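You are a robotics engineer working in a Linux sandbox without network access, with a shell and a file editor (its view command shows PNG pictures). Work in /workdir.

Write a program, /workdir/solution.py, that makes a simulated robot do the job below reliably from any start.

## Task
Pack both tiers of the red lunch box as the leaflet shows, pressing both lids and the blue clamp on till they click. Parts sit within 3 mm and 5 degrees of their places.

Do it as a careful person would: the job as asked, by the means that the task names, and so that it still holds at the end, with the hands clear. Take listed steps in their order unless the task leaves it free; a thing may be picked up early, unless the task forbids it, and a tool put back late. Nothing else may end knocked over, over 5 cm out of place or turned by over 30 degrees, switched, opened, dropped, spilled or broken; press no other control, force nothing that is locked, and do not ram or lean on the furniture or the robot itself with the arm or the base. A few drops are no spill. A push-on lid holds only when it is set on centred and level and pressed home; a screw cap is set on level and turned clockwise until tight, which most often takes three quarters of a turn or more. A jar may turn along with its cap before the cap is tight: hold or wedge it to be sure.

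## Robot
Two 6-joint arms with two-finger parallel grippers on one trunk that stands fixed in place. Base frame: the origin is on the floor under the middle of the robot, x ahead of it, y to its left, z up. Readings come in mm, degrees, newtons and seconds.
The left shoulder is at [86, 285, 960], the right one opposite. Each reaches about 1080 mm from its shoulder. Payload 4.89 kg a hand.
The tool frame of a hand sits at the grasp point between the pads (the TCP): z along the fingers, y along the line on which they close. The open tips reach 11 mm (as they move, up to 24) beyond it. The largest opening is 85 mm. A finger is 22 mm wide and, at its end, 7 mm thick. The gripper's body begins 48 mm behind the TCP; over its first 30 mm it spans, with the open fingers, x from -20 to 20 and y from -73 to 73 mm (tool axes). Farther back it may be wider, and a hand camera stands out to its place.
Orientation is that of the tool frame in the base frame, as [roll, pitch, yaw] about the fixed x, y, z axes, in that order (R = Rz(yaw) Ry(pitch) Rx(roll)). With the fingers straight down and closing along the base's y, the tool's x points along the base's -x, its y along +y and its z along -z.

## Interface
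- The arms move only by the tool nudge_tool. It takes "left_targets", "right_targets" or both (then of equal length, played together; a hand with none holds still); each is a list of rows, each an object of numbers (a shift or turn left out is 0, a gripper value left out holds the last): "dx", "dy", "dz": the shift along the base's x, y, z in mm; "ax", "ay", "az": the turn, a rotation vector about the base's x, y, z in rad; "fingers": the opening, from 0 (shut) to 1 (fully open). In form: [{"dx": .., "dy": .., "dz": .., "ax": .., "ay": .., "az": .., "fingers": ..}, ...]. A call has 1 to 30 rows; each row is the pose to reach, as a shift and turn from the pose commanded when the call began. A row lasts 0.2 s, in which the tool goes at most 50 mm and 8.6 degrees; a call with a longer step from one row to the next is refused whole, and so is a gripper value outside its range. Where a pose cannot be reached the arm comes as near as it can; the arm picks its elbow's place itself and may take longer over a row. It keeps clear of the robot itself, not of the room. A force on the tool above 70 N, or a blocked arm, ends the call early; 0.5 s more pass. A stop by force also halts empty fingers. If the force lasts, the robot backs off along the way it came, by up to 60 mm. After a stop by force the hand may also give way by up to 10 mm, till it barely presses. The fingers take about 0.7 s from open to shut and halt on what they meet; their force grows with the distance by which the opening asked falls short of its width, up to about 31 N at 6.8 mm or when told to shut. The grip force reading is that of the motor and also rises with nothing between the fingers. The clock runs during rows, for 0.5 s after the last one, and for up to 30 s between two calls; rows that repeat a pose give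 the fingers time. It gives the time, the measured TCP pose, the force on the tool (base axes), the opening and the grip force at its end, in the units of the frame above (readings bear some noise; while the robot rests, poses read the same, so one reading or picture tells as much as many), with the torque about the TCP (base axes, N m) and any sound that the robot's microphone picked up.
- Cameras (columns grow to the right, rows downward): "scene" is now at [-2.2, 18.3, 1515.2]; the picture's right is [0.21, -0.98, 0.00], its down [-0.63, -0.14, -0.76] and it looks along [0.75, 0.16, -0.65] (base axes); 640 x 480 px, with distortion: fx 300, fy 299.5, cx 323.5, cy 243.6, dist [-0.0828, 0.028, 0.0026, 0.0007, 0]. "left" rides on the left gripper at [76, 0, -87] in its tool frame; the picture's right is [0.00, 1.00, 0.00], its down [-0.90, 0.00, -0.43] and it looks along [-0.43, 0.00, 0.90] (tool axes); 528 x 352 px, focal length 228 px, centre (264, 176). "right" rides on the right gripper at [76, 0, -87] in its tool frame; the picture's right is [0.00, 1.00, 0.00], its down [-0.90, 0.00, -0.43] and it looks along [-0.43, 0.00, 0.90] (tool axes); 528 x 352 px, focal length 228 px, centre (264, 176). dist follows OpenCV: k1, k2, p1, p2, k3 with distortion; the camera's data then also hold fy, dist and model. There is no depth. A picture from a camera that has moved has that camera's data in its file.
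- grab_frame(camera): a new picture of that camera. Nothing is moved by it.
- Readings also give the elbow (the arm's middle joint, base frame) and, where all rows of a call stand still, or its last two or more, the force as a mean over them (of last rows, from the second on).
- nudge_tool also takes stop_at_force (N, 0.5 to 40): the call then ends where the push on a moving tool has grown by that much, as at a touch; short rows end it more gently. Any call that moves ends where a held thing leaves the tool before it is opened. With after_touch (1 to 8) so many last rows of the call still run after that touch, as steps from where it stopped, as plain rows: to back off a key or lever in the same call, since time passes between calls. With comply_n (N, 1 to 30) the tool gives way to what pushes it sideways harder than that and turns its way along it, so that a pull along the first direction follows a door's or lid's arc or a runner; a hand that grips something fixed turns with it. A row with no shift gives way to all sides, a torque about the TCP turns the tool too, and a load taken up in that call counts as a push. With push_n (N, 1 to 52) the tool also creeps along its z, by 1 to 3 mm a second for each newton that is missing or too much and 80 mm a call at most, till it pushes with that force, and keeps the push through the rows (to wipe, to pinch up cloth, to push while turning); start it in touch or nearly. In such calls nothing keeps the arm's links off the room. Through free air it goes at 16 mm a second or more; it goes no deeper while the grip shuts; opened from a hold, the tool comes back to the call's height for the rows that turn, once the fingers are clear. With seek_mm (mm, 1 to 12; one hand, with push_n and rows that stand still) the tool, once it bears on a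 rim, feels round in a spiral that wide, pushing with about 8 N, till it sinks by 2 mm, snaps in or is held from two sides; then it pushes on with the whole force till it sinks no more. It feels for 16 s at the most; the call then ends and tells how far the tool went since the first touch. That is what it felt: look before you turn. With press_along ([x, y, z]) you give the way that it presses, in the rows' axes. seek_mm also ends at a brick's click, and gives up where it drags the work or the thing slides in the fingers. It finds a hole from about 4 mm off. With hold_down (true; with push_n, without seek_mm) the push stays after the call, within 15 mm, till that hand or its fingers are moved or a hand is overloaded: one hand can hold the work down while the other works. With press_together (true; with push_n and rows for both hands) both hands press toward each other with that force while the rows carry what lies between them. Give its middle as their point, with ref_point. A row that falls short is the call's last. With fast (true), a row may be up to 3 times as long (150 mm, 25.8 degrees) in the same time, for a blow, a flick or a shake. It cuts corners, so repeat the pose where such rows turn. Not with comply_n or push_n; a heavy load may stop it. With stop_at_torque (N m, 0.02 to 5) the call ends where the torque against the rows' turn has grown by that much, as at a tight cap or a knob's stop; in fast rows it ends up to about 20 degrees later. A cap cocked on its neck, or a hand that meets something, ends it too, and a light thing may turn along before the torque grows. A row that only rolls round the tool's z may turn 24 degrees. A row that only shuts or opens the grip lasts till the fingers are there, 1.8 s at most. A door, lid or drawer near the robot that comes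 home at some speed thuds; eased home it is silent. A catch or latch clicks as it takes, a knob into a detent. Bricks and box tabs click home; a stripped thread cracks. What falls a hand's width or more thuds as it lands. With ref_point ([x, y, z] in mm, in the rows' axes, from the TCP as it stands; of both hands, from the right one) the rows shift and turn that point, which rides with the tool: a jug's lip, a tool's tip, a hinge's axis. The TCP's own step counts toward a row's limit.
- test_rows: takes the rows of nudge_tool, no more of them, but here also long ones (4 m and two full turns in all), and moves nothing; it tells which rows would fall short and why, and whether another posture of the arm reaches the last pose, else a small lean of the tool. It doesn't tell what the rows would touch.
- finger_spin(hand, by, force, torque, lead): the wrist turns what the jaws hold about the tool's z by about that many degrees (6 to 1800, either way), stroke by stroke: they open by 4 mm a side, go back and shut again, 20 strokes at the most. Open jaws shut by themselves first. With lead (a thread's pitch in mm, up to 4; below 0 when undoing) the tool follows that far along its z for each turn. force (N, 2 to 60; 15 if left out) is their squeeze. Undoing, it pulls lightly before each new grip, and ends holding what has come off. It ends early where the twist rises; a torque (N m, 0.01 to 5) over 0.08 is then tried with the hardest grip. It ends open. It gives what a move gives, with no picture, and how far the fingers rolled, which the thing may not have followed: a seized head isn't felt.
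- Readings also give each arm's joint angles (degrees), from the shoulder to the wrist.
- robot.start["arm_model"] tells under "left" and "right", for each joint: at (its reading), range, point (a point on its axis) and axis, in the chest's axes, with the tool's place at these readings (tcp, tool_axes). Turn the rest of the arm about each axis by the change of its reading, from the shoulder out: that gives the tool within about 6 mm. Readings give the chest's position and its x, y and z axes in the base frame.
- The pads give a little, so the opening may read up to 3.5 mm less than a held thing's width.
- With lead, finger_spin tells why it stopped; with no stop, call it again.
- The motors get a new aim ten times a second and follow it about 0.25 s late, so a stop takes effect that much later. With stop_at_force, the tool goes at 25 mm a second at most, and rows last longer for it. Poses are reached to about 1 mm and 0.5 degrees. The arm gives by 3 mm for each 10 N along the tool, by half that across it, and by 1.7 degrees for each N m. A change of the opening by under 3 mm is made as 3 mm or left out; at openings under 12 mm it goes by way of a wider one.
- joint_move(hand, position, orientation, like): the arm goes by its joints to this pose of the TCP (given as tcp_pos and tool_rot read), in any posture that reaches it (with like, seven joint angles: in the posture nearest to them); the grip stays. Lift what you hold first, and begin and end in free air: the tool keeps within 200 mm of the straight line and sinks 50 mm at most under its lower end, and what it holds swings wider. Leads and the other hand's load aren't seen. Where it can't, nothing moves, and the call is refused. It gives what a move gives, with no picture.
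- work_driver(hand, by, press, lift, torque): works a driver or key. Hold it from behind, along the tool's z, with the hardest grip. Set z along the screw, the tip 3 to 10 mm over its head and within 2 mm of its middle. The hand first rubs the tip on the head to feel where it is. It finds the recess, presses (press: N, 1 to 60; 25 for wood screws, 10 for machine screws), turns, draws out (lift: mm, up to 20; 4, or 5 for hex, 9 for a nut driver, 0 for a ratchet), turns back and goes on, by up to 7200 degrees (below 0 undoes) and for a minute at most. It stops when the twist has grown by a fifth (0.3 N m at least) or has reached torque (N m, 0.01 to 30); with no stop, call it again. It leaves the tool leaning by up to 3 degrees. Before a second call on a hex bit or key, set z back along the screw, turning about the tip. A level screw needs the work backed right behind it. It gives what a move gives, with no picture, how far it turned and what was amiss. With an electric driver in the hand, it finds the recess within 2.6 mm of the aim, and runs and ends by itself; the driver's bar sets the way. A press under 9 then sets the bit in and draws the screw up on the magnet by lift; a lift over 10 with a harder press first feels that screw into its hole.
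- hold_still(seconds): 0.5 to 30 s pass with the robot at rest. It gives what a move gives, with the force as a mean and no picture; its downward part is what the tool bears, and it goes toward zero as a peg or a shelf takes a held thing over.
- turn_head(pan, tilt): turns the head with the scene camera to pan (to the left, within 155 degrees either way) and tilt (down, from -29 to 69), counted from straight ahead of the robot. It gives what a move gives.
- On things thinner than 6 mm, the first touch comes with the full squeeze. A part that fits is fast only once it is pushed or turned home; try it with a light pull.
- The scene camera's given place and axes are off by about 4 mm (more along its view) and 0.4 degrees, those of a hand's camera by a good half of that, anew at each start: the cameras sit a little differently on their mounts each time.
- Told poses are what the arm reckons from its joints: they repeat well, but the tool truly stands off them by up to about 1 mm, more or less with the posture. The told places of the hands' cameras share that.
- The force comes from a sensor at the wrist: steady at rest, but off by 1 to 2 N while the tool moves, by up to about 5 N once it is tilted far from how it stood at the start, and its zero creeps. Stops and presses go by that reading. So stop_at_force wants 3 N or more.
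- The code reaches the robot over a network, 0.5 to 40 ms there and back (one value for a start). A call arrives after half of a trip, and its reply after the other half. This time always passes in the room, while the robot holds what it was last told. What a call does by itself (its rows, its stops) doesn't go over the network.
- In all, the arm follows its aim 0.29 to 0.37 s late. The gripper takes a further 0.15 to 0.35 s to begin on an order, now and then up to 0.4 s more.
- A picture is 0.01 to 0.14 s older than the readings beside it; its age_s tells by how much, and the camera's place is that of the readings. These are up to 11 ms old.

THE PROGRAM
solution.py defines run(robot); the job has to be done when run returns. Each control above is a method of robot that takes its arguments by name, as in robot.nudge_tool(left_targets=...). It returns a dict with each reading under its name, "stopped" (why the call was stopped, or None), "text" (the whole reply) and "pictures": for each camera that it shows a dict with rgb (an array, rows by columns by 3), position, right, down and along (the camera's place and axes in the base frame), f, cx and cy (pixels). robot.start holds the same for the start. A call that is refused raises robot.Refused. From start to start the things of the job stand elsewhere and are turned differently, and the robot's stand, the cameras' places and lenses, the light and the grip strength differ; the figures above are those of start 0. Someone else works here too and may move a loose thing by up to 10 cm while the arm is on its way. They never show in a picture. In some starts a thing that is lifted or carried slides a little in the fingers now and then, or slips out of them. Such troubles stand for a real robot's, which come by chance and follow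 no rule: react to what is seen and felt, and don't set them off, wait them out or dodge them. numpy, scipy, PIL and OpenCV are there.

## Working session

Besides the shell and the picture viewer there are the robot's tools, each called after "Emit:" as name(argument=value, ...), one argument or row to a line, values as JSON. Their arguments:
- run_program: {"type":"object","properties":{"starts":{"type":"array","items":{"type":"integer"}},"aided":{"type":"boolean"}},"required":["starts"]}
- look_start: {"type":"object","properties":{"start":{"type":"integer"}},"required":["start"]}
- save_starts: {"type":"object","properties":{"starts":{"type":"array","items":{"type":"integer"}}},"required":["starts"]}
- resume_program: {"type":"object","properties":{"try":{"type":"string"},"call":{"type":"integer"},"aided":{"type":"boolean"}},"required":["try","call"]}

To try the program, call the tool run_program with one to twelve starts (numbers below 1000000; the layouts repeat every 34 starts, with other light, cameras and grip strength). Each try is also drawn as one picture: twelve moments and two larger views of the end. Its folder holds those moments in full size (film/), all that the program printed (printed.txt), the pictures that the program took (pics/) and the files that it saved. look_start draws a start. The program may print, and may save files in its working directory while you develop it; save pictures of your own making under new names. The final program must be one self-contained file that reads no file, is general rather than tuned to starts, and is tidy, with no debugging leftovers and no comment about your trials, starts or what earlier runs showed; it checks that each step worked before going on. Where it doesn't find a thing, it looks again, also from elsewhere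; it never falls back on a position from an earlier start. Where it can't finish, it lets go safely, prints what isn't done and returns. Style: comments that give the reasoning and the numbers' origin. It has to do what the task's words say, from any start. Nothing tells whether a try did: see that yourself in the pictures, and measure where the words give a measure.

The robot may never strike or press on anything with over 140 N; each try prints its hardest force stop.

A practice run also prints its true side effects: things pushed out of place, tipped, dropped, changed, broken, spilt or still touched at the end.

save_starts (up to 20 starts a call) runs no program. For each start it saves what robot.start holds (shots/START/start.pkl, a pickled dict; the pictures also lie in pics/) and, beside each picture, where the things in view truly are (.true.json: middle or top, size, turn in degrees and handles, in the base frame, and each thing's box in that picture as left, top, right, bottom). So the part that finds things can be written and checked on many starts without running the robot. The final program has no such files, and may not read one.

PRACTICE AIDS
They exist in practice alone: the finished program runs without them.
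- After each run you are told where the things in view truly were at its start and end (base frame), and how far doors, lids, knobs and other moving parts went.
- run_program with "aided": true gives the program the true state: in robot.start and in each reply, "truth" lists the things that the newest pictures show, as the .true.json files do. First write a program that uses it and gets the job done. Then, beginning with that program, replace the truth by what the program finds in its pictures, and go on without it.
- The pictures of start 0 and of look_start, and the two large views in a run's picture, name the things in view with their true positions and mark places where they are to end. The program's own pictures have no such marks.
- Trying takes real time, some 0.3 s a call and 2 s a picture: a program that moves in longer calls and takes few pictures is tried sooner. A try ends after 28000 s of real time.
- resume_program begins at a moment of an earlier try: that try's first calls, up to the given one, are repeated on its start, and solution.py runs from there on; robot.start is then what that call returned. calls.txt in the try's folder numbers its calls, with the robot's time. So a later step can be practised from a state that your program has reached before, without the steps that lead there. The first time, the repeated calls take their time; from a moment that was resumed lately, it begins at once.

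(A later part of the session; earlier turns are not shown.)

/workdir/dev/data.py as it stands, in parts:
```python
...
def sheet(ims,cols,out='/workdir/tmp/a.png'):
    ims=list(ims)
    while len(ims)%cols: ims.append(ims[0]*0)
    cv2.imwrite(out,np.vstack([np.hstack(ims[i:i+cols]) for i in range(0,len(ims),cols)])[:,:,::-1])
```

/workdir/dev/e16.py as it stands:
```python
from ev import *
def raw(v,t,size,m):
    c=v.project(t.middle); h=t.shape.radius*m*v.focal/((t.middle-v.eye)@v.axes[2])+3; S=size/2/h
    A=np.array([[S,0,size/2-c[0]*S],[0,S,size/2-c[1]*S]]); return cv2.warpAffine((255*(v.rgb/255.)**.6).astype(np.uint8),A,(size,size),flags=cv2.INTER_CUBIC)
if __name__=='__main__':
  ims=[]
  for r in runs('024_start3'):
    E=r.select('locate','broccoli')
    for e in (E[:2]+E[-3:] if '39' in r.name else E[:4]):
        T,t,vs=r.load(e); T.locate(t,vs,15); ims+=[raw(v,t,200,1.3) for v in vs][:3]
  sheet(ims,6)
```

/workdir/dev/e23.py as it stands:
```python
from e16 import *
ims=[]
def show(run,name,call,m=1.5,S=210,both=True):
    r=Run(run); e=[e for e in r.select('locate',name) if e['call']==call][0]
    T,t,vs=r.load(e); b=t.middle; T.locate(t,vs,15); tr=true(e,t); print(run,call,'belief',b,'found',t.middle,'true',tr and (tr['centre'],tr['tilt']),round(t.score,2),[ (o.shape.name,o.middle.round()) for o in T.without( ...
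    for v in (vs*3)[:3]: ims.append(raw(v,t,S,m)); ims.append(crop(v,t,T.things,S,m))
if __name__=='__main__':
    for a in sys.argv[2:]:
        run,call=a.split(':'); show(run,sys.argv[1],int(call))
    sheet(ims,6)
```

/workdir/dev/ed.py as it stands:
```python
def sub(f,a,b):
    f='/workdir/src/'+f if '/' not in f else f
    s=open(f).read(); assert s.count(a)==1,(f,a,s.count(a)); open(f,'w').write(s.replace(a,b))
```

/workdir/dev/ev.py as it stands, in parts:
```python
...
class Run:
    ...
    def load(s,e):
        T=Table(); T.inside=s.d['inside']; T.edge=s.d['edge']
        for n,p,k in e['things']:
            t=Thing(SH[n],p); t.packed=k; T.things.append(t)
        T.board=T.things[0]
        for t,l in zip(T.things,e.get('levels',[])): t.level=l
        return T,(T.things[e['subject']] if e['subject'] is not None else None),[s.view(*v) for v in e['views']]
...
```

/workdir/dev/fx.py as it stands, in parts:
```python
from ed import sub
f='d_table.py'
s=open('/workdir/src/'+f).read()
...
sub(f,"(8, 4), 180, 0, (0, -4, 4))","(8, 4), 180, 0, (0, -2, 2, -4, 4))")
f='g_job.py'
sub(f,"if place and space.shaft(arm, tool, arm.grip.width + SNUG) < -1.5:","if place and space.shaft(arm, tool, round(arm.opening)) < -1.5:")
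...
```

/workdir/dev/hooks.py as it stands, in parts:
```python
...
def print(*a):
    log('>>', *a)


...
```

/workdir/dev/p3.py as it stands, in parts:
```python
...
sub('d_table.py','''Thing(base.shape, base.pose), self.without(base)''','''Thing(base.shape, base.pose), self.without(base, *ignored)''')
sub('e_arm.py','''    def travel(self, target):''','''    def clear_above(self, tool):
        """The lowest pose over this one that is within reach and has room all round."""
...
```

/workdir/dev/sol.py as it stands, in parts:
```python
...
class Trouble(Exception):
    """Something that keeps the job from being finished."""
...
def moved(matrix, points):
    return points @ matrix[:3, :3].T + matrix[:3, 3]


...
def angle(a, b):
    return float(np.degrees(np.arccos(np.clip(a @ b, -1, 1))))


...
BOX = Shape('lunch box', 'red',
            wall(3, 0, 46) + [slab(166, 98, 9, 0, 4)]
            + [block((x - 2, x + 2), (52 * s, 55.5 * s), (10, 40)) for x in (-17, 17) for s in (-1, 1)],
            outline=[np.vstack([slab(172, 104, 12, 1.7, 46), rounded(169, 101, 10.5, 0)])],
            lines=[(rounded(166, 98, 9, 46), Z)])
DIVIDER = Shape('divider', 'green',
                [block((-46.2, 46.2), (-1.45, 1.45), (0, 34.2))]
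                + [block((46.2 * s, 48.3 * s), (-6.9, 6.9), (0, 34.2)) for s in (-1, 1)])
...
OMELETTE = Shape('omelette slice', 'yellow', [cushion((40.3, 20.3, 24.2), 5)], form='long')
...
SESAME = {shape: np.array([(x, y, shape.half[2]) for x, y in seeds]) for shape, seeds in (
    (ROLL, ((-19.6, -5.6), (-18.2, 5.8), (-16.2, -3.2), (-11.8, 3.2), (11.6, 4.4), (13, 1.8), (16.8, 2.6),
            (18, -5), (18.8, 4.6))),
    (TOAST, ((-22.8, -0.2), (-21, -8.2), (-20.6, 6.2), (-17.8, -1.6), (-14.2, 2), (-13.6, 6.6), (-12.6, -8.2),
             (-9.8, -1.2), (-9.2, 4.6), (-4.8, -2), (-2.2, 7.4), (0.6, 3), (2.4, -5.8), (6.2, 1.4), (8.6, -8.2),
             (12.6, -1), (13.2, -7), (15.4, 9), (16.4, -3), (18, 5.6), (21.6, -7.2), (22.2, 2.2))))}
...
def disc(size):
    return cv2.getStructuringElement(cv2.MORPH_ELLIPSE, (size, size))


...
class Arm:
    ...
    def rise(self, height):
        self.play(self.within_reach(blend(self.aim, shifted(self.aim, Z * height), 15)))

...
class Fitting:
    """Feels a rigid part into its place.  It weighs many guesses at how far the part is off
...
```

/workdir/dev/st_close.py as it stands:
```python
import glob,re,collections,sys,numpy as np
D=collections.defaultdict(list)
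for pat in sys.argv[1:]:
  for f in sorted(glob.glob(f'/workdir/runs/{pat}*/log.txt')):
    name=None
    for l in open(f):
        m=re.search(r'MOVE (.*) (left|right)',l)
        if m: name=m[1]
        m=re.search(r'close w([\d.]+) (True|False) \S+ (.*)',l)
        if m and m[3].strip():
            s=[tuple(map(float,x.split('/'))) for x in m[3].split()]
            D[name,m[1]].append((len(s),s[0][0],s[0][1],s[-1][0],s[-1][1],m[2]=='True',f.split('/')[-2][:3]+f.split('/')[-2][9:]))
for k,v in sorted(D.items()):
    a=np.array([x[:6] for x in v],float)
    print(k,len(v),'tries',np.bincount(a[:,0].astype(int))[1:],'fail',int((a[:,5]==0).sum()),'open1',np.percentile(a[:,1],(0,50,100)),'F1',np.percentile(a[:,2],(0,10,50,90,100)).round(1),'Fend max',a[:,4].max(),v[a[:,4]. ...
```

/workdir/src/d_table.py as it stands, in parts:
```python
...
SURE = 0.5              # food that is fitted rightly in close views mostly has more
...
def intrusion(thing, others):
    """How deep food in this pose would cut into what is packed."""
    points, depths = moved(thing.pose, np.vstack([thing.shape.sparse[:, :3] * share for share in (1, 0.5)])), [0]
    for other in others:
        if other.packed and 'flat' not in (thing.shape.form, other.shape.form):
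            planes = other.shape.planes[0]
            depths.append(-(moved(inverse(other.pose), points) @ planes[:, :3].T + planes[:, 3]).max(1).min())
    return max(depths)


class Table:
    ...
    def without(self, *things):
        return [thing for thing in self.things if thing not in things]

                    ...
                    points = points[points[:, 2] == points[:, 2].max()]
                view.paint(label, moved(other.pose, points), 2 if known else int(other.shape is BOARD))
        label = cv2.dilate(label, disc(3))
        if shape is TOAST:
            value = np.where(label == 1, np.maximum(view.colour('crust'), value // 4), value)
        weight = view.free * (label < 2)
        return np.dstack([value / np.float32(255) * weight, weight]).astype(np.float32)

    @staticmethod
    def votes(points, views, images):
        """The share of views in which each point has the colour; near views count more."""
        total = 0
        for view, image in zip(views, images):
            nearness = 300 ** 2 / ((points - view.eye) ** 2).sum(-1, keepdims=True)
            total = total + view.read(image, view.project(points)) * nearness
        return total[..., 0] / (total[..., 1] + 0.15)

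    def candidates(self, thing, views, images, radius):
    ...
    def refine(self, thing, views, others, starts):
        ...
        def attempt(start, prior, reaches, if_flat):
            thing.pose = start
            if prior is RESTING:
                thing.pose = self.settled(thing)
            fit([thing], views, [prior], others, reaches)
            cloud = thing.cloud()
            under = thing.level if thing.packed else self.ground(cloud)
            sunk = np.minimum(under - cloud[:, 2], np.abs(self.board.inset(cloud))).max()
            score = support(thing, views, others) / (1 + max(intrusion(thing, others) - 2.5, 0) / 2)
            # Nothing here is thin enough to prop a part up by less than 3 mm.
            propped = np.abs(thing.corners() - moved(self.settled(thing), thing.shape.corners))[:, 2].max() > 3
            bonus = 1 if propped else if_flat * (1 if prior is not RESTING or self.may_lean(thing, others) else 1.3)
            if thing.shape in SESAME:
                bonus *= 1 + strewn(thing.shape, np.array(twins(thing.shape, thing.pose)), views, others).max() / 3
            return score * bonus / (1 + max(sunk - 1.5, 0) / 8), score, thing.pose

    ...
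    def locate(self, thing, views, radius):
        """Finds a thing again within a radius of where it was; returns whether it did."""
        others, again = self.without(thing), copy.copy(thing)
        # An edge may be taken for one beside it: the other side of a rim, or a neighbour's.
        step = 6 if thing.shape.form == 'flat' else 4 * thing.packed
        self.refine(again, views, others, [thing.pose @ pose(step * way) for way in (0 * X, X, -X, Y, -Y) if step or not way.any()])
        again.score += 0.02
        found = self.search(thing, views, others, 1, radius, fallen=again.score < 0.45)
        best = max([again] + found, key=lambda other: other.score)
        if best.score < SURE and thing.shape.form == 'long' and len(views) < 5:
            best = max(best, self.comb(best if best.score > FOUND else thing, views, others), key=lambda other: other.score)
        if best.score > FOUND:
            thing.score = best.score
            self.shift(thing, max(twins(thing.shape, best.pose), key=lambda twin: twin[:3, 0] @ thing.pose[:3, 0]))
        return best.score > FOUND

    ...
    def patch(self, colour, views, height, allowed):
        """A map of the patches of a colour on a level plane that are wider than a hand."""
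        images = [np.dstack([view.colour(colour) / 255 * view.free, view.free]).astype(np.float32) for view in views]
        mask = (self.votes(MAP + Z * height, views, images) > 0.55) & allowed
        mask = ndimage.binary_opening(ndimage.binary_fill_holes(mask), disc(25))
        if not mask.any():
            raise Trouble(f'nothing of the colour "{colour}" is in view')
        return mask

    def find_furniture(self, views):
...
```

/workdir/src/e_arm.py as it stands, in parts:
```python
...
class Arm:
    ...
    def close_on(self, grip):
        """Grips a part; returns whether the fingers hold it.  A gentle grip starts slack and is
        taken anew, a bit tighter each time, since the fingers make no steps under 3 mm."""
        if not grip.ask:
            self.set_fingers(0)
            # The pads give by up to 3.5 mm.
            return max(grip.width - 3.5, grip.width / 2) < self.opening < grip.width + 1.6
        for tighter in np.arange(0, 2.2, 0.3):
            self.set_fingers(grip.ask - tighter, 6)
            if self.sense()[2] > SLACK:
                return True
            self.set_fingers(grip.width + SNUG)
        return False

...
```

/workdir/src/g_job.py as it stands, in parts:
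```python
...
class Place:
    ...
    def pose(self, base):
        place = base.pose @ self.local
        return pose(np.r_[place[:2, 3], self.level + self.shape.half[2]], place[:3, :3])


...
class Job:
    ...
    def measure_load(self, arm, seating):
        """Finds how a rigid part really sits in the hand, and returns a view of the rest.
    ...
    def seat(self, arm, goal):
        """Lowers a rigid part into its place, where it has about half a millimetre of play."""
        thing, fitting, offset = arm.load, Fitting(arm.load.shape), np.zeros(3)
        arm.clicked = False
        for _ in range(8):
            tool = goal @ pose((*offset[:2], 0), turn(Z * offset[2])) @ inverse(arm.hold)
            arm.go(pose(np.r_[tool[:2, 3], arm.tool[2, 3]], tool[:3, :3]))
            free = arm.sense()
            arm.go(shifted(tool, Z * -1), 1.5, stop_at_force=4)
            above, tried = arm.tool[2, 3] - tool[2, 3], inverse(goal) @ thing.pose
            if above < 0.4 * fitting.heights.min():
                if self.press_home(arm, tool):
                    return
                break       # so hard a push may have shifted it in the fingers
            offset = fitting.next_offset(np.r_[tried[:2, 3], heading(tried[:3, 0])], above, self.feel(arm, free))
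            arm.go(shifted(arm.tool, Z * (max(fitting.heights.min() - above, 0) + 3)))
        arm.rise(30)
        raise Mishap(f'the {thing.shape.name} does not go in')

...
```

```bash
cd /workdir/dev; cat > p.py <<'E'
from ed import sub
sub('d_table.py', '''        mask = ndimage.binary_opening(ndimage.binary_fill_holes(mask), disc(25))
        if not mask.any():
            raise Trouble(f'nothing of the colour "{colour}" is in view')
        return mask
''', '''        mask = ndimage.binary_opening(ndimage.binary_fill_holes(mask), disc(15))
        cores = ndimage.binary_erosion(mask, disc(25))
        if not cores.any():
            raise Trouble(f'nothing of the colour "{colour}" is in view')
        return ndimage.binary_propagation(cores, mask=mask)
''')
sub('e_arm.py', '''            # The pads give by up to 3.5 mm.
            return max(grip.width - 3.5, grip.width / 2)''', '''            # The pads give by about 3.5 mm, and the reading goes in steps of half a millimetre.
            return max(grip.width - 4.5, grip.width / 2)''')
E
python p.py; python lg.py 040_start122 670 940 | cut -c1-150 | grep -v "follow\|let go\|close"; python lg.py 040_start128 94 200 | cut -c1-150 | grep -v "try\|next"
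```

```text
== 040_start122
[678] locate omelette slice r15 True at [780.3 294.5 742.1] s0.88 moved 1.3 err [-0.7 0.5 0.1] yaw 0.1 tilt 0/0 
[678] MOVE omelette slice left -> place c10.5 g0.0 w40 lean 10>10 tilt 0>0
[686] ! None stopped in row 5 (left hand): the held thing left the tool; the commanded pose is now the measured one
[711] locate omelette slice r15 True at [785.4 136.8 803.9] s0.70 moved 2.1 err [ 0.4 -0.2 -1.1] yaw -0.7 tilt 90/0 
[711] check omelette slice OFF [ 1.5 0.4 -1.9] turn 90.0 TRUE [ 0.2 -0.4 -0. ] tilt 0
[711] MOVE omelette slice left -> [804. 292. 740.1] c24.5 g0.6 w40 lean 10>10 tilt 90>90
[733] ! None stopped in row 10 (left hand): the held thing left the tool; the commanded pose is now the measured one
[748] locate omelette slice r15 True at [803. 291.4 742.1] s0.74 moved 2.4 err [-1. 0.4 0.1] yaw -0.0 tilt 0/0 
[748] MOVE omelette slice left -> place c7.2 g0.0 w40 lean 10>10 tilt 0>0
[780] locate omelette slice r15 True at [784.9 136.9 803.9] s0.67 moved 2.7 err [-0.1 -0.1 -1.1] yaw 0.0 tilt 90/0 
[780] check omelette slice OFF [ 1.4 -0.2 -1.9] turn 90.0 TRUE [ 0.2 -0.4 -0. ] tilt 0
[780] MOVE omelette slice left -> [804. 292. 740.1] c24.9 g0.6 w40 lean 10>10 tilt 90>90
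[812] locate omelette slice r15 True at [804.2 291.5 742.1] s0.68 moved 1.7 err [-0.8 0.5 0.1] yaw 0.7 tilt 0/0 
[812] MOVE omelette slice left -> place c7.2 g0.0 w40 lean 10>10 tilt 0>0
[844] locate omelette slice r15 True at [785.7 136.4 803.8] s0.72 moved 1.8 err [-0.3 -0.6 -1.2] yaw -0.7 tilt 90/0 
[844] check omelette slice OFF [ 1.8 0.8 -2. ] turn 90.0 TRUE [ 0.1 0.6 -0. ] tilt 0
[844] MOVE omelette slice left -> [804. 292. 740.1] c25.4 g0.6 w40 lean 10>10 tilt 90>90
[876] locate omelette slice r15 True at [803.5 292.9 742.1] s0.73 moved 2.5 err [-0.5 0.9 0.1] yaw -0.1 tilt 0/0 
[876] MOVE omelette slice left -> place c7.2 g0.0 w40 lean 10>10 tilt 0>0
[914] locate omelette slice r15 True at [785.8 137.2 805.8] s0.65 moved 1.1 err [-0.2 0.2 0.8] yaw 2.1 tilt 0/0 
[914] check omelette slice ok [ 1. 0.7 -0. ] turn 1.4 TRUE [ 0.1 0.6 -0. ] tilt 0
[914] check omelette slice OFF [ 2.2 0.7 -0.6] turn 1.5 TRUE [ 1.5 0.8 -0. ] tilt 0
[914] REOPEN omelette slice s0.83
[920] locate omelette slice r15 True at [808.3 134.2 805.8] s0.75 moved 0.7 err [-0.7 0.2 0.8] yaw -0.9 tilt 0/0 
[920] check omelette slice OFF [ 2.3 0.3 -0. ] turn 0.4 TRUE [ 1.5 0.8 -0. ] tilt 0
[920] MOVE omelette slice left -> place c9.0 g0.0 w40 lean 0>0 tilt 0>0
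[931] correct by [2.3 0.3 0. ] -0.4
== 040_start128
[94] locate divider r15 True at [659.7 271.4 747.1] s0.82 moved 0.4 err [0.7 0.4 0.1] yaw 0.2 tilt 0/0 
[94] MOVE divider left -> place c0.0 g0.0 w3 lean 0>0 tilt 0>0
[101] close w2.9 True 2.7/23.6 
[106] in hand s0.76 shift [-0.1 -0. -0.3] turn [-0.1 -0. -0.2] opening 2.7 err [0.6 0.6 0.4] yaw 0.4 tilt 0/0
[106] follow lunch box s0.67 moved [-0.1 0.2 -0. ] 0.01 err [-0.3 0.7 -0. ] yaw 0.4 tilt 0/0
[117] press from 0.2: True 0.0/4N/0.2 0.0/8N/0.2 0.2/1N/0.1
[117] let go at bottom 4.0 F [ 0.4 -0.5 0.8] opening 2.7>18.9
[126] follow lunch box s0.80 moved [ 0.4 -0.1 -0. ] -0.06 err [ 0.1 0.6 -0. ] yaw 0.3 tilt 0/0
[126] locate divider r15 True at [777.8 76.4 751.1] s0.83 moved 5.7 err [1.8 6.4 0.1] yaw 0.3 tilt 0/0 
[126] check divider OFF [ 0.1 -5.2 0. ] turn 0.0 TRUE [ 0.5 1. -0. ] tilt 0
[126] MOVE divider left -> place c0.0 g0.0 w3 lean 0>0 tilt 0>0
[133] close w2.9 True 2.7/23.6 
[137] in hand s0.54 shift [ 2.2 0. -0. ] turn [-0.1 3.6 -0.3] opening 2.7 err [2. 8.5 0.3] yaw 0.3 tilt 4/0
[137] follow lunch box s0.73 moved [-0.1 -0.1 0. ] 0.10 err [-0. 0.6 -0. ] yaw 0.4 tilt 0/0
[149] feel at [-0.3 0.6 -0.1] above 39.5 lever [54.7 22. ] F 4.0 -> [0.3 0.1 0.1]
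[161] feel at [ 0.3 0.5 -0.1] above 39.0 lever [ 55.2 -18.3] F 5.2 -> [ 0.9 -0.3 0.1]
[173] feel at [0.8 0.5 0.4] above 39.3 lever [37.5 -5.9] F 5.9 -> [-0.5 -0. 0. ]
[185] feel at [-0.6 0.2 -0.1] above 38.6 lever [51.6 -8.1] F 3.3 -> [-1.5 0.1 -0.1]
[197] feel at [-1.6 0.3 -0.1] above 38.7 lever [55. 7.5] F 5.3 -> [-1.7 -0.3 -0. ]
```

```bash
cd /workdir/dev; python lg.py 040_start128 545 860 | cut -c1-170
```

```text
== 040_start128
[549] locate white lid r15 True at [670.6 460.5 740.5] s0.95 moved 0.2 (no truth) 
[549] MOVE white lid left -> place c0.0 g0.0 w6 lean 0>0 tilt 0>0
[556] close w6.0 True 6.1/27.6 
[564] in hand s0.67 shift [ 0.1 -0.1 0.3] turn [ 0. -0. -0.] opening 6.1 (no truth)
[564] follow lunch box s0.76 moved [ 0.8 0.3 -0. ] 0.07 err [ 0.6 0.7 -0.1] yaw -0.2 tilt 0/0
[576] feel at [-0.5 -0.3 0. ] above 4.7 lever [-24.7 0.1] F 4.8 -> [0.7 0.4 0.1]
[588] feel at [1.1 0.8 0. ] above 4.8 lever [-12.7 3.7] F 4.2 -> [-0.4 0.1 0.7]
[600] feel at [-0.6 -0.2 0.8] above 4.7 lever [-22.7 14.3] F 4.2 -> [ 0.3 0.4 -1.4]
[612] feel at [ 0.5 0.5 -1.5] above 4.7 lever [-15.7 -0.2] F 4.0 -> [1.2 0.3 1.4]
[624] feel at [1.5 0.4 1.5] above 4.9 lever [-20.4 12.5] F 3.5 -> [ 0.2 0.4 -3.2]
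[636] feel at [-0.3 0.6 -3.3] above 4.8 lever [-16.4 23.4] F 3.1 -> [-1.2 0.1 2.6]
[648] feel at [-1.6 0.5 2.4] above 4.5 lever [-38.2 17.3] F 3.1 -> [ 0.4 -0.5 0. ]
[660] feel at [ 0.3 -0.8 0.1] above 4.8 lever [-30.9 -7.7] F 4.2 -> [-2.3 0.6 -0.4]
[662] >> Trying again: the white lid does not go in.
[665] let go at bottom 4.3 F [-0.3 -0.3 0.3] opening 6.1>22.0
[674] locate white lid r15 True at [692.5 619.8 740.5] s0.89 moved 4.6 (no truth) 
[674] MOVE white lid left -> place c0.0 g0.0 w6 lean 0>0 tilt 0>0
[682] close w6.0 True 6.1/27.9 
[691] in hand s0.68 shift [0. 0. 0.] turn [0. 0. 0.] opening 6.1 (no truth)
[691] >> Trying again: the white lid does not sit in the hand as it should.
[692] ! None stopped in row 6 (left hand): the held thing left the tool; the commanded pose is now the measured one
[692] >> Trying again: the left arm was stopped in row 6 (left hand): the held thing left the tool; the commanded pose is now the measured one.
[692] let go at bottom 65.1 F [-0.1 -0.3 -0.7] opening 0.0>0.0
[698] locate white lid r15 False at [774.5 205.1 740.5] s0.68 moved 0.0 (no truth) 
[698] >> The white lid is not where it was; looking for it.
[705] locate white lid r160 False at [774.5 205.1 740.5] s0.68 moved 0.0 (no truth) 
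[747] locate white lid r10000.0 True at [835.1 103.9 786.4] s0.38 moved 126.6 (no truth) 
[755] locate white lid r15 True at [826.9 105.4 786.4] s0.43 moved 8.3 (no truth) 
[755] MOVE white lid left -> place c2.7 g0.0 w6 lean 0>0 tilt 0>0
[762] close w6.0 True 6.1/28.0 
[770] in hand s0.24 shift [0. 0. 0.] turn [0. 0. 0.] opening 6.1 (no truth)
[770] >> Trying again: the white lid does not sit in the hand as it should.
[773] let go at bottom 0.4 F [-0.3 0. 0.3] opening 6.1>22.0
[782] locate white lid r15 True at [684.7 620.1 740.5] s0.65 moved 7.2 (no truth) 
[782] MOVE white lid left -> place c3.7 g1.2 w6 lean 10>10 tilt 0>0
[789] close w6.0 True 6.1/28.4 
[798] in hand s0.40 shift [-2.7 -0. 0.3] turn [-0. 4. -0.3] opening 6.1 (no truth)
[798] follow lunch box s0.79 moved [ 0.2 -0.7 -0. ] 0.68 err [-0.2 1. -0.1] yaw 0.5 tilt 0/0
[816] press from 1.2: False 1.2/4N/0.0 1.1/8N/0.0 1.1/11N/0.1 1.1/15N/0.1 1.0/18N/0.1 -0.7/19N/0.1 -1.7/20N/0.1 -2.4/23N/0.0 -3.1/25N/0.0 -3.9/27N/0.1 -3.3/1N/0.2
[817] >> Trying again: the white lid does not go in.
[820] let go at bottom 0.0 F [ 0.2 0.1 -0.5] opening 6.1>22.0
[828] locate white lid r15 True at [691.4 595.9 740.5] s0.91 moved 24.2 (no truth) 
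[828] MOVE white lid left -> place c10.7 g1.2 w6 lean 0>0 tilt 0>0
[836] close w6.0 True 6.1/27.9 
[844] in hand s0.55 shift [ 0.3 -0.2 0.1] turn [ 0. -0.5 0. ] opening 6.1 (no truth)
[844] follow lunch box s0.77 moved [ 1. -0.3 -0. ] 0.07 err [ 0.8 0.7 -0.2] yaw 0.5 tilt 0/0
[856] ! snap 
[857] press from 0.0: True 0.0/6N/0.1 -0.1/10N/0.1 -0.2/14N/0.1 -0.3/17N/0.1 -1.4/19N/0.1 -1.4/3N/0.1
[857] let go at bottom 38.7 F [-0.8 0.3 2.8] opening 6.1>22.0
```

```bash
cd /workdir/dev; python lg.py 040_start128 200 545 | cut -c1-170 | grep -i "divider\|press\|>>"; python e23.py divider 040_start128:126 | cut -c1-200; python e23.py "omelette slice" 040_start122:711 >/dev/null; python - <<'E'
from e23 import *
show('040_start128','divider',126); show('040_start122','omelette slice',711); sheet(ims,6)
E
```

```text
[235] >> Trying again: the divider does not go in.
[245] locate divider r15 True at [803.6 607.5 747.1] s0.85 moved 7.7 err [-0.4 0.5 0.1] yaw -0.0 tilt 0/0 
[245] MOVE divider left -> place c0.0 g0.0 w3 lean 0>0 tilt 0>0
[267] press from 0.8: True 0.7/3N/0.1 0.7/7N/0.1 0.8/0N/0.0
[276] locate divider r15 True at [776.2 69. 751.1] s0.81 moved 0.8 err [0.2 1. 0.1] yaw -0.1 tilt 0/0 
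[276] check divider ok [-0.1 0.4 0. ] turn 0.1 TRUE [-0.5 0.3 -0. ] tilt 0
040_start128 126 belief [777.22  70.7  751.33] found [777.77  76.42 751.11] true ([776.0, 70.0, 751.0], 0) 0.83 [('lunch box', array([802.,  66., 753.]))]
040_start128 126 belief [777.22  70.7  751.33] found [777.77  76.42 751.11] true ([776.0, 70.0, 751.0], 0) 0.83 [('lunch box', array([802.,  66., 753.]))]
040_start122 711 belief [785.52 138.11 805.45] found [785.44 136.76 803.86] true ([785.0, 137.0, 805.0], 0) 0.7 [('upper tier', array([773., 139., 808.])), ('white lid', array([773., 139., 781.])), ('omelette slice', array([808., 136., 806.]))]
```

View /workdir/tmp/a.png

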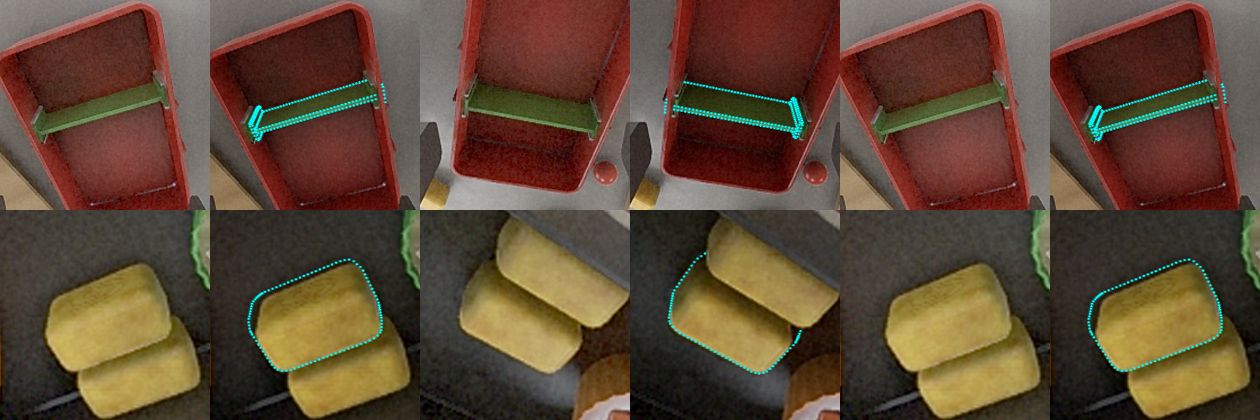

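```bash
cd /workdir/dev; python lg.py 040_start122 590 940 | cut -c1-130 | grep "close\|MOVE\|!"; python st_close.py 040 | cut -c1-170; grep -c "left the tool" ../runs/040*/log.txt; grep -h -A1 "! None stopped" ../runs/03[1-4]*/log.txt ../runs/040*/log.txt | grep "close w" | cut -c1-100
```

```text
[608] MOVE omelette slice left -> place c2.3 g1.4 w40 lean 0>0 tilt 0>0
[620] close w40.3 True 36.8/1.1 36.8/1.6
[646] MOVE omelette slice left -> [780. 296. 742.1] c5.7 g4.0 w21 lean 10>10 tilt 0>0
[658] close w21.1 True 19.6/1.1 19.6/1.1
[678] MOVE omelette slice left -> place c10.5 g0.0 w40 lean 10>10 tilt 0>0
[686] ! None stopped in row 5 (left hand): the held thing left the tool; the commanded pose is now the measured one
[691] close w40.3 True 38.4/1.0 38.4/1.2
[711] MOVE omelette slice left -> [804. 292. 740.1] c24.5 g0.6 w40 lean 10>10 tilt 90>90
[723] close w40.3 True 36.8/1.0 36.8/1.3
[733] ! None stopped in row 10 (left hand): the held thing left the tool; the commanded pose is now the measured one
[748] MOVE omelette slice left -> place c7.2 g0.0 w40 lean 10>10 tilt 0>0
[760] close w40.3 True 38.0/1.2 38.0/1.1
[780] MOVE omelette slice left -> [804. 292. 740.1] c24.9 g0.6 w40 lean 10>10 tilt 90>90
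[792] close w40.3 True 38.4/1.6 38.4/1.2
[812] MOVE omelette slice left -> place c7.2 g0.0 w40 lean 10>10 tilt 0>0
[824] close w40.3 True 38.0/0.7 38.0/1.1
[844] MOVE omelette slice left -> [804. 292. 740.1] c25.4 g0.6 w40 lean 10>10 tilt 90>90
[856] close w40.3 True 38.0/1.1 38.0/0.8
[876] MOVE omelette slice left -> place c7.2 g0.0 w40 lean 10>10 tilt 0>0
[894] close w40.3 True 38.0/0.9 38.4/0.6 38.0/1.2
[920] MOVE omelette slice left -> place c9.0 g0.0 w40 lean 0>0 tilt 0>0
[931] close w40.3 True 37.3/1.6 37.3/1.3
('broccoli', '23.8') 22 tries [22] fail 0 open1 [21.6  22.05 22.4 ] F1 [ 6.6  7.  10.  11.2 11.8] Fend max 11.8 040128
('omelette slice', '21.1') 1 tries [1] fail 0 open1 [19.6 19.6 19.6] F1 [1.1 1.1 1.1 1.1 1.1] Fend max 1.1 040122
('omelette slice', '40.3') 27 tries [26  1] fail 0 open1 [36.  37.7 38.4] F1 [0.6 0.9 1.1 1.5 2. ] Fend max 2.0 040121
('rice roll', '32.4') 2 tries [2] fail 0 open1 [30.8 30.8 30.8] F1 [0.6 0.6 0.8 1.  1.1] Fend max 1.1 040132
('rice roll', '52.0') 30 tries [30] fail 0 open1 [47.2  49.15 49.7 ] F1 [1.  1.1 1.2 1.6 2. ] Fend max 2.0 040121
('salad cup', '45.0') 10 tries [10] fail 0 open1 [44.5 44.9 45.2] F1 [16.6 16.8 17.7 18.1 20.1] Fend max 20.1 040135
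('sausage', '17.6') 3 tries [3] fail 0 open1 [17.2 17.7 17.7] F1 [14.8 14.8 14.9 15.5 15.6] Fend max 15.6 040135
('sausage', '44.0') 24 tries [24] fail 0 open1 [42.  42.4 42.8] F1 [ 6.5  7.2  8.4  9.8 11.1] Fend max 11.1 040105
('stew cup', '45.0') 10 tries [10] fail 0 open1 [44.4 44.7 45.2] F1 [17.3 17.3 17.8 18.6 20.1] Fend max 20.1 040135
('toast finger', '53.3') 30 tries [10 12  8] fail 0 open1 [51.6 52.  52.4] F1 [0.  0.1 0.2 0.8 0.9] Fend max 1.6 040105
('tomato', '24.6') 23 tries [5 2 8 7 1] fail 0 open1 [22.8 23.1 23.2] F1 [0.  0.1 0.1 0.9 0.9] Fend max 1.5 040132
../runs/040_start105/log.txt:1
../runs/040_start121/log.txt:0
../runs/040_start122/log.txt:6
../runs/040_start128/log.txt:2
../runs/040_start129/log.txt:2
../runs/040_start130/log.txt:3
../runs/040_start131/log.txt:2
../runs/040_start132/log.txt:0
../runs/040_start133/log.txt:0
../runs/040_start134/log.txt:0
../runs/040_start135/log.txt:1
[904]   close w23.8 False 25.9/0.1 21.9/0.0 21.9/0.0 21.9/0.0 21.3/0.1 21.3/0.1 21.3/0.1
[159]   close w52.0 True 49.3/1.2 49.3/0.9
[205]   close w52.0 True 49.3/0.9 49.3/1.1
[896]   close w23.8 True 22.4/1.3 22.4/0.6 22.4/0.3 22.4/0.7
[624]   close w40.3 True 38.4/0.9 38.4/1.2
[299]   close w52.0 True 49.2/0.7 49.2/0.9
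[209]   close w52.0 True 49.6/0.9 49.6/0.8
[119]   close w52.0 True 49.1/1.1 49.1/1.2
[153]   close w52.0 True 49.1/1.3 49.1/1.2
[196]   close w52.0 True 49.1/0.9 49.1/1.1
[120]   close w52.0 True 48.7/1.4 48.7/1.1
[165]   close w52.0 True 49.6/0.4 49.6/0.8
[691]   close w20.3 True 18.4/0.9 18.4/1.3
[322]   close w52.0 True 49.3/1.1 49.3/1.1
[365]   close w52.0 True 49.3/1.1 49.3/0.9
[792]   close w40.3 True 38.4/0.7 38.4/0.8
[309]   close w52.0 True 49.3/1.7 49.3/1.1
[737]   close w40.3 True 37.3/0.7 38.1/0.6 37.3/1.0
[240]   close w52.0 True 48.8/1.3 48.8/1.2
[180]   close w52.0 True 49.6/1.0 49.6/1.0
[659]   close w20.3 True 16.8/1.1 18.4/0.2 18.4/0.1 17.2/0.1 17.2/0.1 17.2/0.1 16.8/1.2
[689]   close w40.3 True 38.0/0.7 38.0/1.1
[235]   close w52.0 True 49.8/1.1 49.8/1.1
[269]   close w52.0 True 49.2/1.5 49.2/1.1
[586]   close w40.3 True 37.1/0.4 38.1/0.0 37.1/0.7
[229]   close w52.0 True 49.7/1.2 49.7/1.2
[691]   close w40.3 True 38.4/1.0 38.4/1.2
[174]   close w52.0 True 49.3/0.8 49.3/1.1
[552]   close w40.3 True 37.7/1.5 37.7/1.1
[196]   close w52.0 True 49.1/1.5 49.1/1.1
[665]   close w40.3 True 37.7/1.0 37.7/1.2
[176]   close w52.0 True 49.6/1.1 49.6/1.1
```

```bash
cd /workdir/dev; cat > p.py <<'E'
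from ed import sub
sub('d_table.py', '''    """How deep food in this pose would cut into what is packed."""''', '''    """How deep a small part in this pose would cut into what is packed, or into the box's walls."""''')
sub('d_table.py', '''            depths.append(-(moved(inverse(other.pose), points) @ planes[:, :3].T + planes[:, 3]).max(1).min())
''', '''            depths.append(-(moved(inverse(other.pose), points) @ planes[:, :3].T + planes[:, 3]).max(1).min())
        elif other.shape is BOX and thing.packed and thing.shape.radius < 60:
            depths.append((np.abs(moved(inverse(other.pose), points)[:, :2]) - (83, 49)).max())
''')
sub('d_table.py', '''            if thing.shape in SESAME:
                bonus *= 1 +''', '''            if thing.shape is OMELETTE and thing.packed and angle(thing.pose[:3, 2], top) < 30:
                bonus *= 1.2        # on its side it looks much the same, but it seldom tumbles
            if thing.shape in SESAME:
                bonus *= 1 +''')
sub('d_table.py', '''        others, again = self.without(thing), copy.copy(thing)
        # An edge''', '''        others, again = self.without(thing), copy.copy(thing)
        if radius > 1e3:        # it may have been taken for something else
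            others = others[:2] + [other for other in others[2:]
                                   if other.packed or other.score > SURE or other.shape is thing.shape]
        # An edge''')
sub('g_job.py', '''        for _ in range(8):
            tool = goal @''', '''        for attempt in range(8):
            if attempt in (2, 5) and self.has_slid(arm):
                fitting, offset = Fitting(thing.shape), np.zeros(3)
            tool = goal @''')
sub('g_job.py', '''    @staticmethod
    def press_home(''', '''    def has_slid(self, arm):
        """Measures the load again.  A slight difference is left aside, to keep what has been felt."""
        arm.rise(25)
        hold, corners = arm.hold, arm.load.corners()
        self.measure_load(arm, True)
        if np.linalg.norm(arm.load.corners() - corners, axis=1).mean() < 2:
            arm.hold = hold
        return arm.hold is not hold

    @staticmethod
    def press_home(''')
E
python p.py; python - <<'E'
from e23 import *
show('040_start128','divider',126); show('040_start122','omelette slice',711); show('040_start122','omelette slice',780); show('040_start122','omelette slice',844)
print(DIVIDER.radius)
E
sed -n '/def seat/,/does not go in/p' ../src/g_job.py; python lg.py 040_start130 400 520 | cut -c1-150 | grep -v "follow\|close"
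```

```text
040_start128 126 belief [777.22  70.7  751.33] found [776.5   70.69 751.11] true ([776.0, 70.0, 751.0], 0) 0.82 [('lunch box', array([802.,  66., 753.]))]
040_start122 711 belief [785.52 138.11 805.45] found [785.52 137.05 805.79] true ([785.0, 137.0, 805.0], 0) 0.62 [('upper tier', array([773., 139., 808.])), ('white lid', array([773., 139., 781.])), ('omelette slice', array([808., 136., 806.]))]
040_start122 780 belief [785.47 138.07 806.25] found [785.1  137.18 805.79] true ([785.0, 137.0, 805.0], 0) 0.63 [('upper tier', array([773., 139., 808.])), ('white lid', array([773., 140., 781.])), ('omelette slice', array([808., 137., 806.]))]
040_start122 844 belief [785.7  137.72 805.02] found [785.67 136.38 803.85] true ([786.0, 137.0, 805.0], 0) 0.72 [('upper tier', array([773., 139., 808.])), ('white lid', array([773., 139., 781.])), ('omelette slice', array([808., 136., 806.]))]
51.70019342323585
    def seat(self, arm, goal):
        """Lowers a rigid part into its place, where it has about half a millimetre of play."""
        thing, fitting, offset = arm.load, Fitting(arm.load.shape), np.zeros(3)
        arm.clicked = False
        for attempt in range(8):
            if attempt in (2, 5) and self.has_slid(arm):
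                fitting, offset = Fitting(thing.shape), np.zeros(3)
            tool = goal @ pose((*offset[:2], 0), turn(Z * offset[2])) @ inverse(arm.hold)
            arm.go(pose(np.r_[tool[:2, 3], arm.tool[2, 3]], tool[:3, :3]))
            free = arm.sense()
            arm.go(shifted(tool, Z * -1), 1.5, stop_at_force=4)
            above, tried = arm.tool[2, 3] - tool[2, 3], inverse(goal) @ thing.pose
            if above < 0.4 * fitting.heights.min():
                if self.press_home(arm, tool):
                    return
                break       # so hard a push may have shifted it in the fingers
            offset = fitting.next_offset(np.r_[tried[:2, 3], heading(tried[:3, 0])], above, self.feel(arm, free))
            arm.go(shifted(arm.tool, Z * (max(fitting.heights.min() - above, 0) + 3)))
        arm.rise(30)
        raise Mishap(f'the {thing.shape.name} does not go in')
== 040_start130
[407] let go at bottom 11.5 F [ 0.6 0.5 -0.4] opening 51.2>69.3
[418] locate toast finger r15 True at [ 691.9 -182.5 751.7] s0.63 moved 1.2 err [-0.1 0.5 -0.3] yaw -1.2 tilt 0/0 ses 0.94
[418] MOVE toast finger left -> place c3.4 g1.1 w53 lean 0>0 tilt 0>0
[446] let go at bottom 3.2 F [0. 0.1 1.1] opening 51.6>61.3
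[457] locate toast finger r15 True at [873.8 174.8 743.7] s0.62 moved 2.3 err [ 0.8 -0.2 -0.3] yaw 0.6 tilt 0/0 ses 0.61
[457] check toast finger OFF [-2.3 -0.1 -0. ] turn 0.3 TRUE [-2.3 1.1 -0. ] tilt 0
[457] MOVE toast finger left -> place c8.5 g1.1 w53 lean 0>0 tilt 0>0
[469] correct by [ 0.1 -2.3 0. ] -0.3
[472] let go at bottom 4.1 F [0.2 0.1 0.9] opening 52.0>61.3
[483] locate toast finger r15 True at [875. 178.5 746.5] s0.66 moved 3.1 err [1. 0.5 2.5] yaw 0.1 tilt 9/0 ses 1.77
[483] check toast finger OFF [1.6 0.6 2.8] turn 9.0 TRUE [ 0.8 1.4 -0. ] tilt 0
[483] MOVE toast finger left -> place c9.2 g1.7 w53 lean 9>0 tilt 9>0
[494] correct by [-0.5 2. -2.5] 0.8
[497] let go at bottom 2.5 F [0.3 0.5 1.2] opening 52.0>61.3
[508] locate toast finger r15 True at [874.8 175.6 743.7] s0.66 moved 1.8 err [ 0.8 -0.4 -0.3] yaw 0.4 tilt 0/0 ses 0.58
[508] check toast finger ok [-1. -0.6 -0. ] turn 0.9 TRUE [-1. 0.6 -0. ] tilt 0
[513] locate white lid r15 True at [639.3 382.1 740.5] s0.91 moved 0.1 (no truth) 
[513] MOVE white lid left -> place c0.0 g0.0 w6 lean 0>0 tilt 0>0
```

```bash
cd /workdir; wc -l src/*.py; ls dev | head -100; ls runs | tail -15
```

```text
   157 src/a_geometry.py
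   181 src/b_shapes.py
   358 src/c_vision.py
   477 src/d_table.py
   342 src/e_arm.py
   270 src/f_plan.py
   529 src/g_job.py
  2314 total
all.sh
build.py
data.py
e1.py
e10.py
e11.py
e12.py
e13.py
e14.py
e15.py
e16.py
e17.py
e18.py
e19.py
e2.py
e20.py
e21.py
e22.py
e23.py
e24.py
e25.py
e26.py
e27.py
e28.py
e29.py
e3.py
e30.py
e31.py
e32.py
e33.py
e34.py
e35.py
e36.py
e37.py
e38.py
e39.py
e4.py
e40.py
e41.py
e42.py
e43.py
e44.py
e45.py
e46.py
e47.py
e48.py
e49.py
e5.py
e6.py
e7.py
e8.py
e9.py
ed.py
ev.py
exp1.py
exp10.py
exp11.py
exp12.py
exp13.py
exp14.py
exp2.py
exp3.py
exp4.py
exp5.py
exp6.py
exp7.py
exp8.py
exp9.py
explib.py
fx.py
hooks.py
lg.py
m1.py
m2.py
m3.py
meas.py
odd.sh
p.py
p1.py
p2.py
p3.py
q.py
q2.py
q3.py
shapefit.py
sol.py
st_close.py
st_place.py
st_press.py
survey_prog.py
t1.py
t10.py
t11.py
t12.py
t13.py
t14.py
t2.py
t3.py
t4.py
t5.py
036_start122
037_start122
038_start122
039_start122
040_start105
040_start121
040_start122
040_start128
040_start129
040_start130
040_start131
040_start132
040_start133
040_start134
040_start135
```

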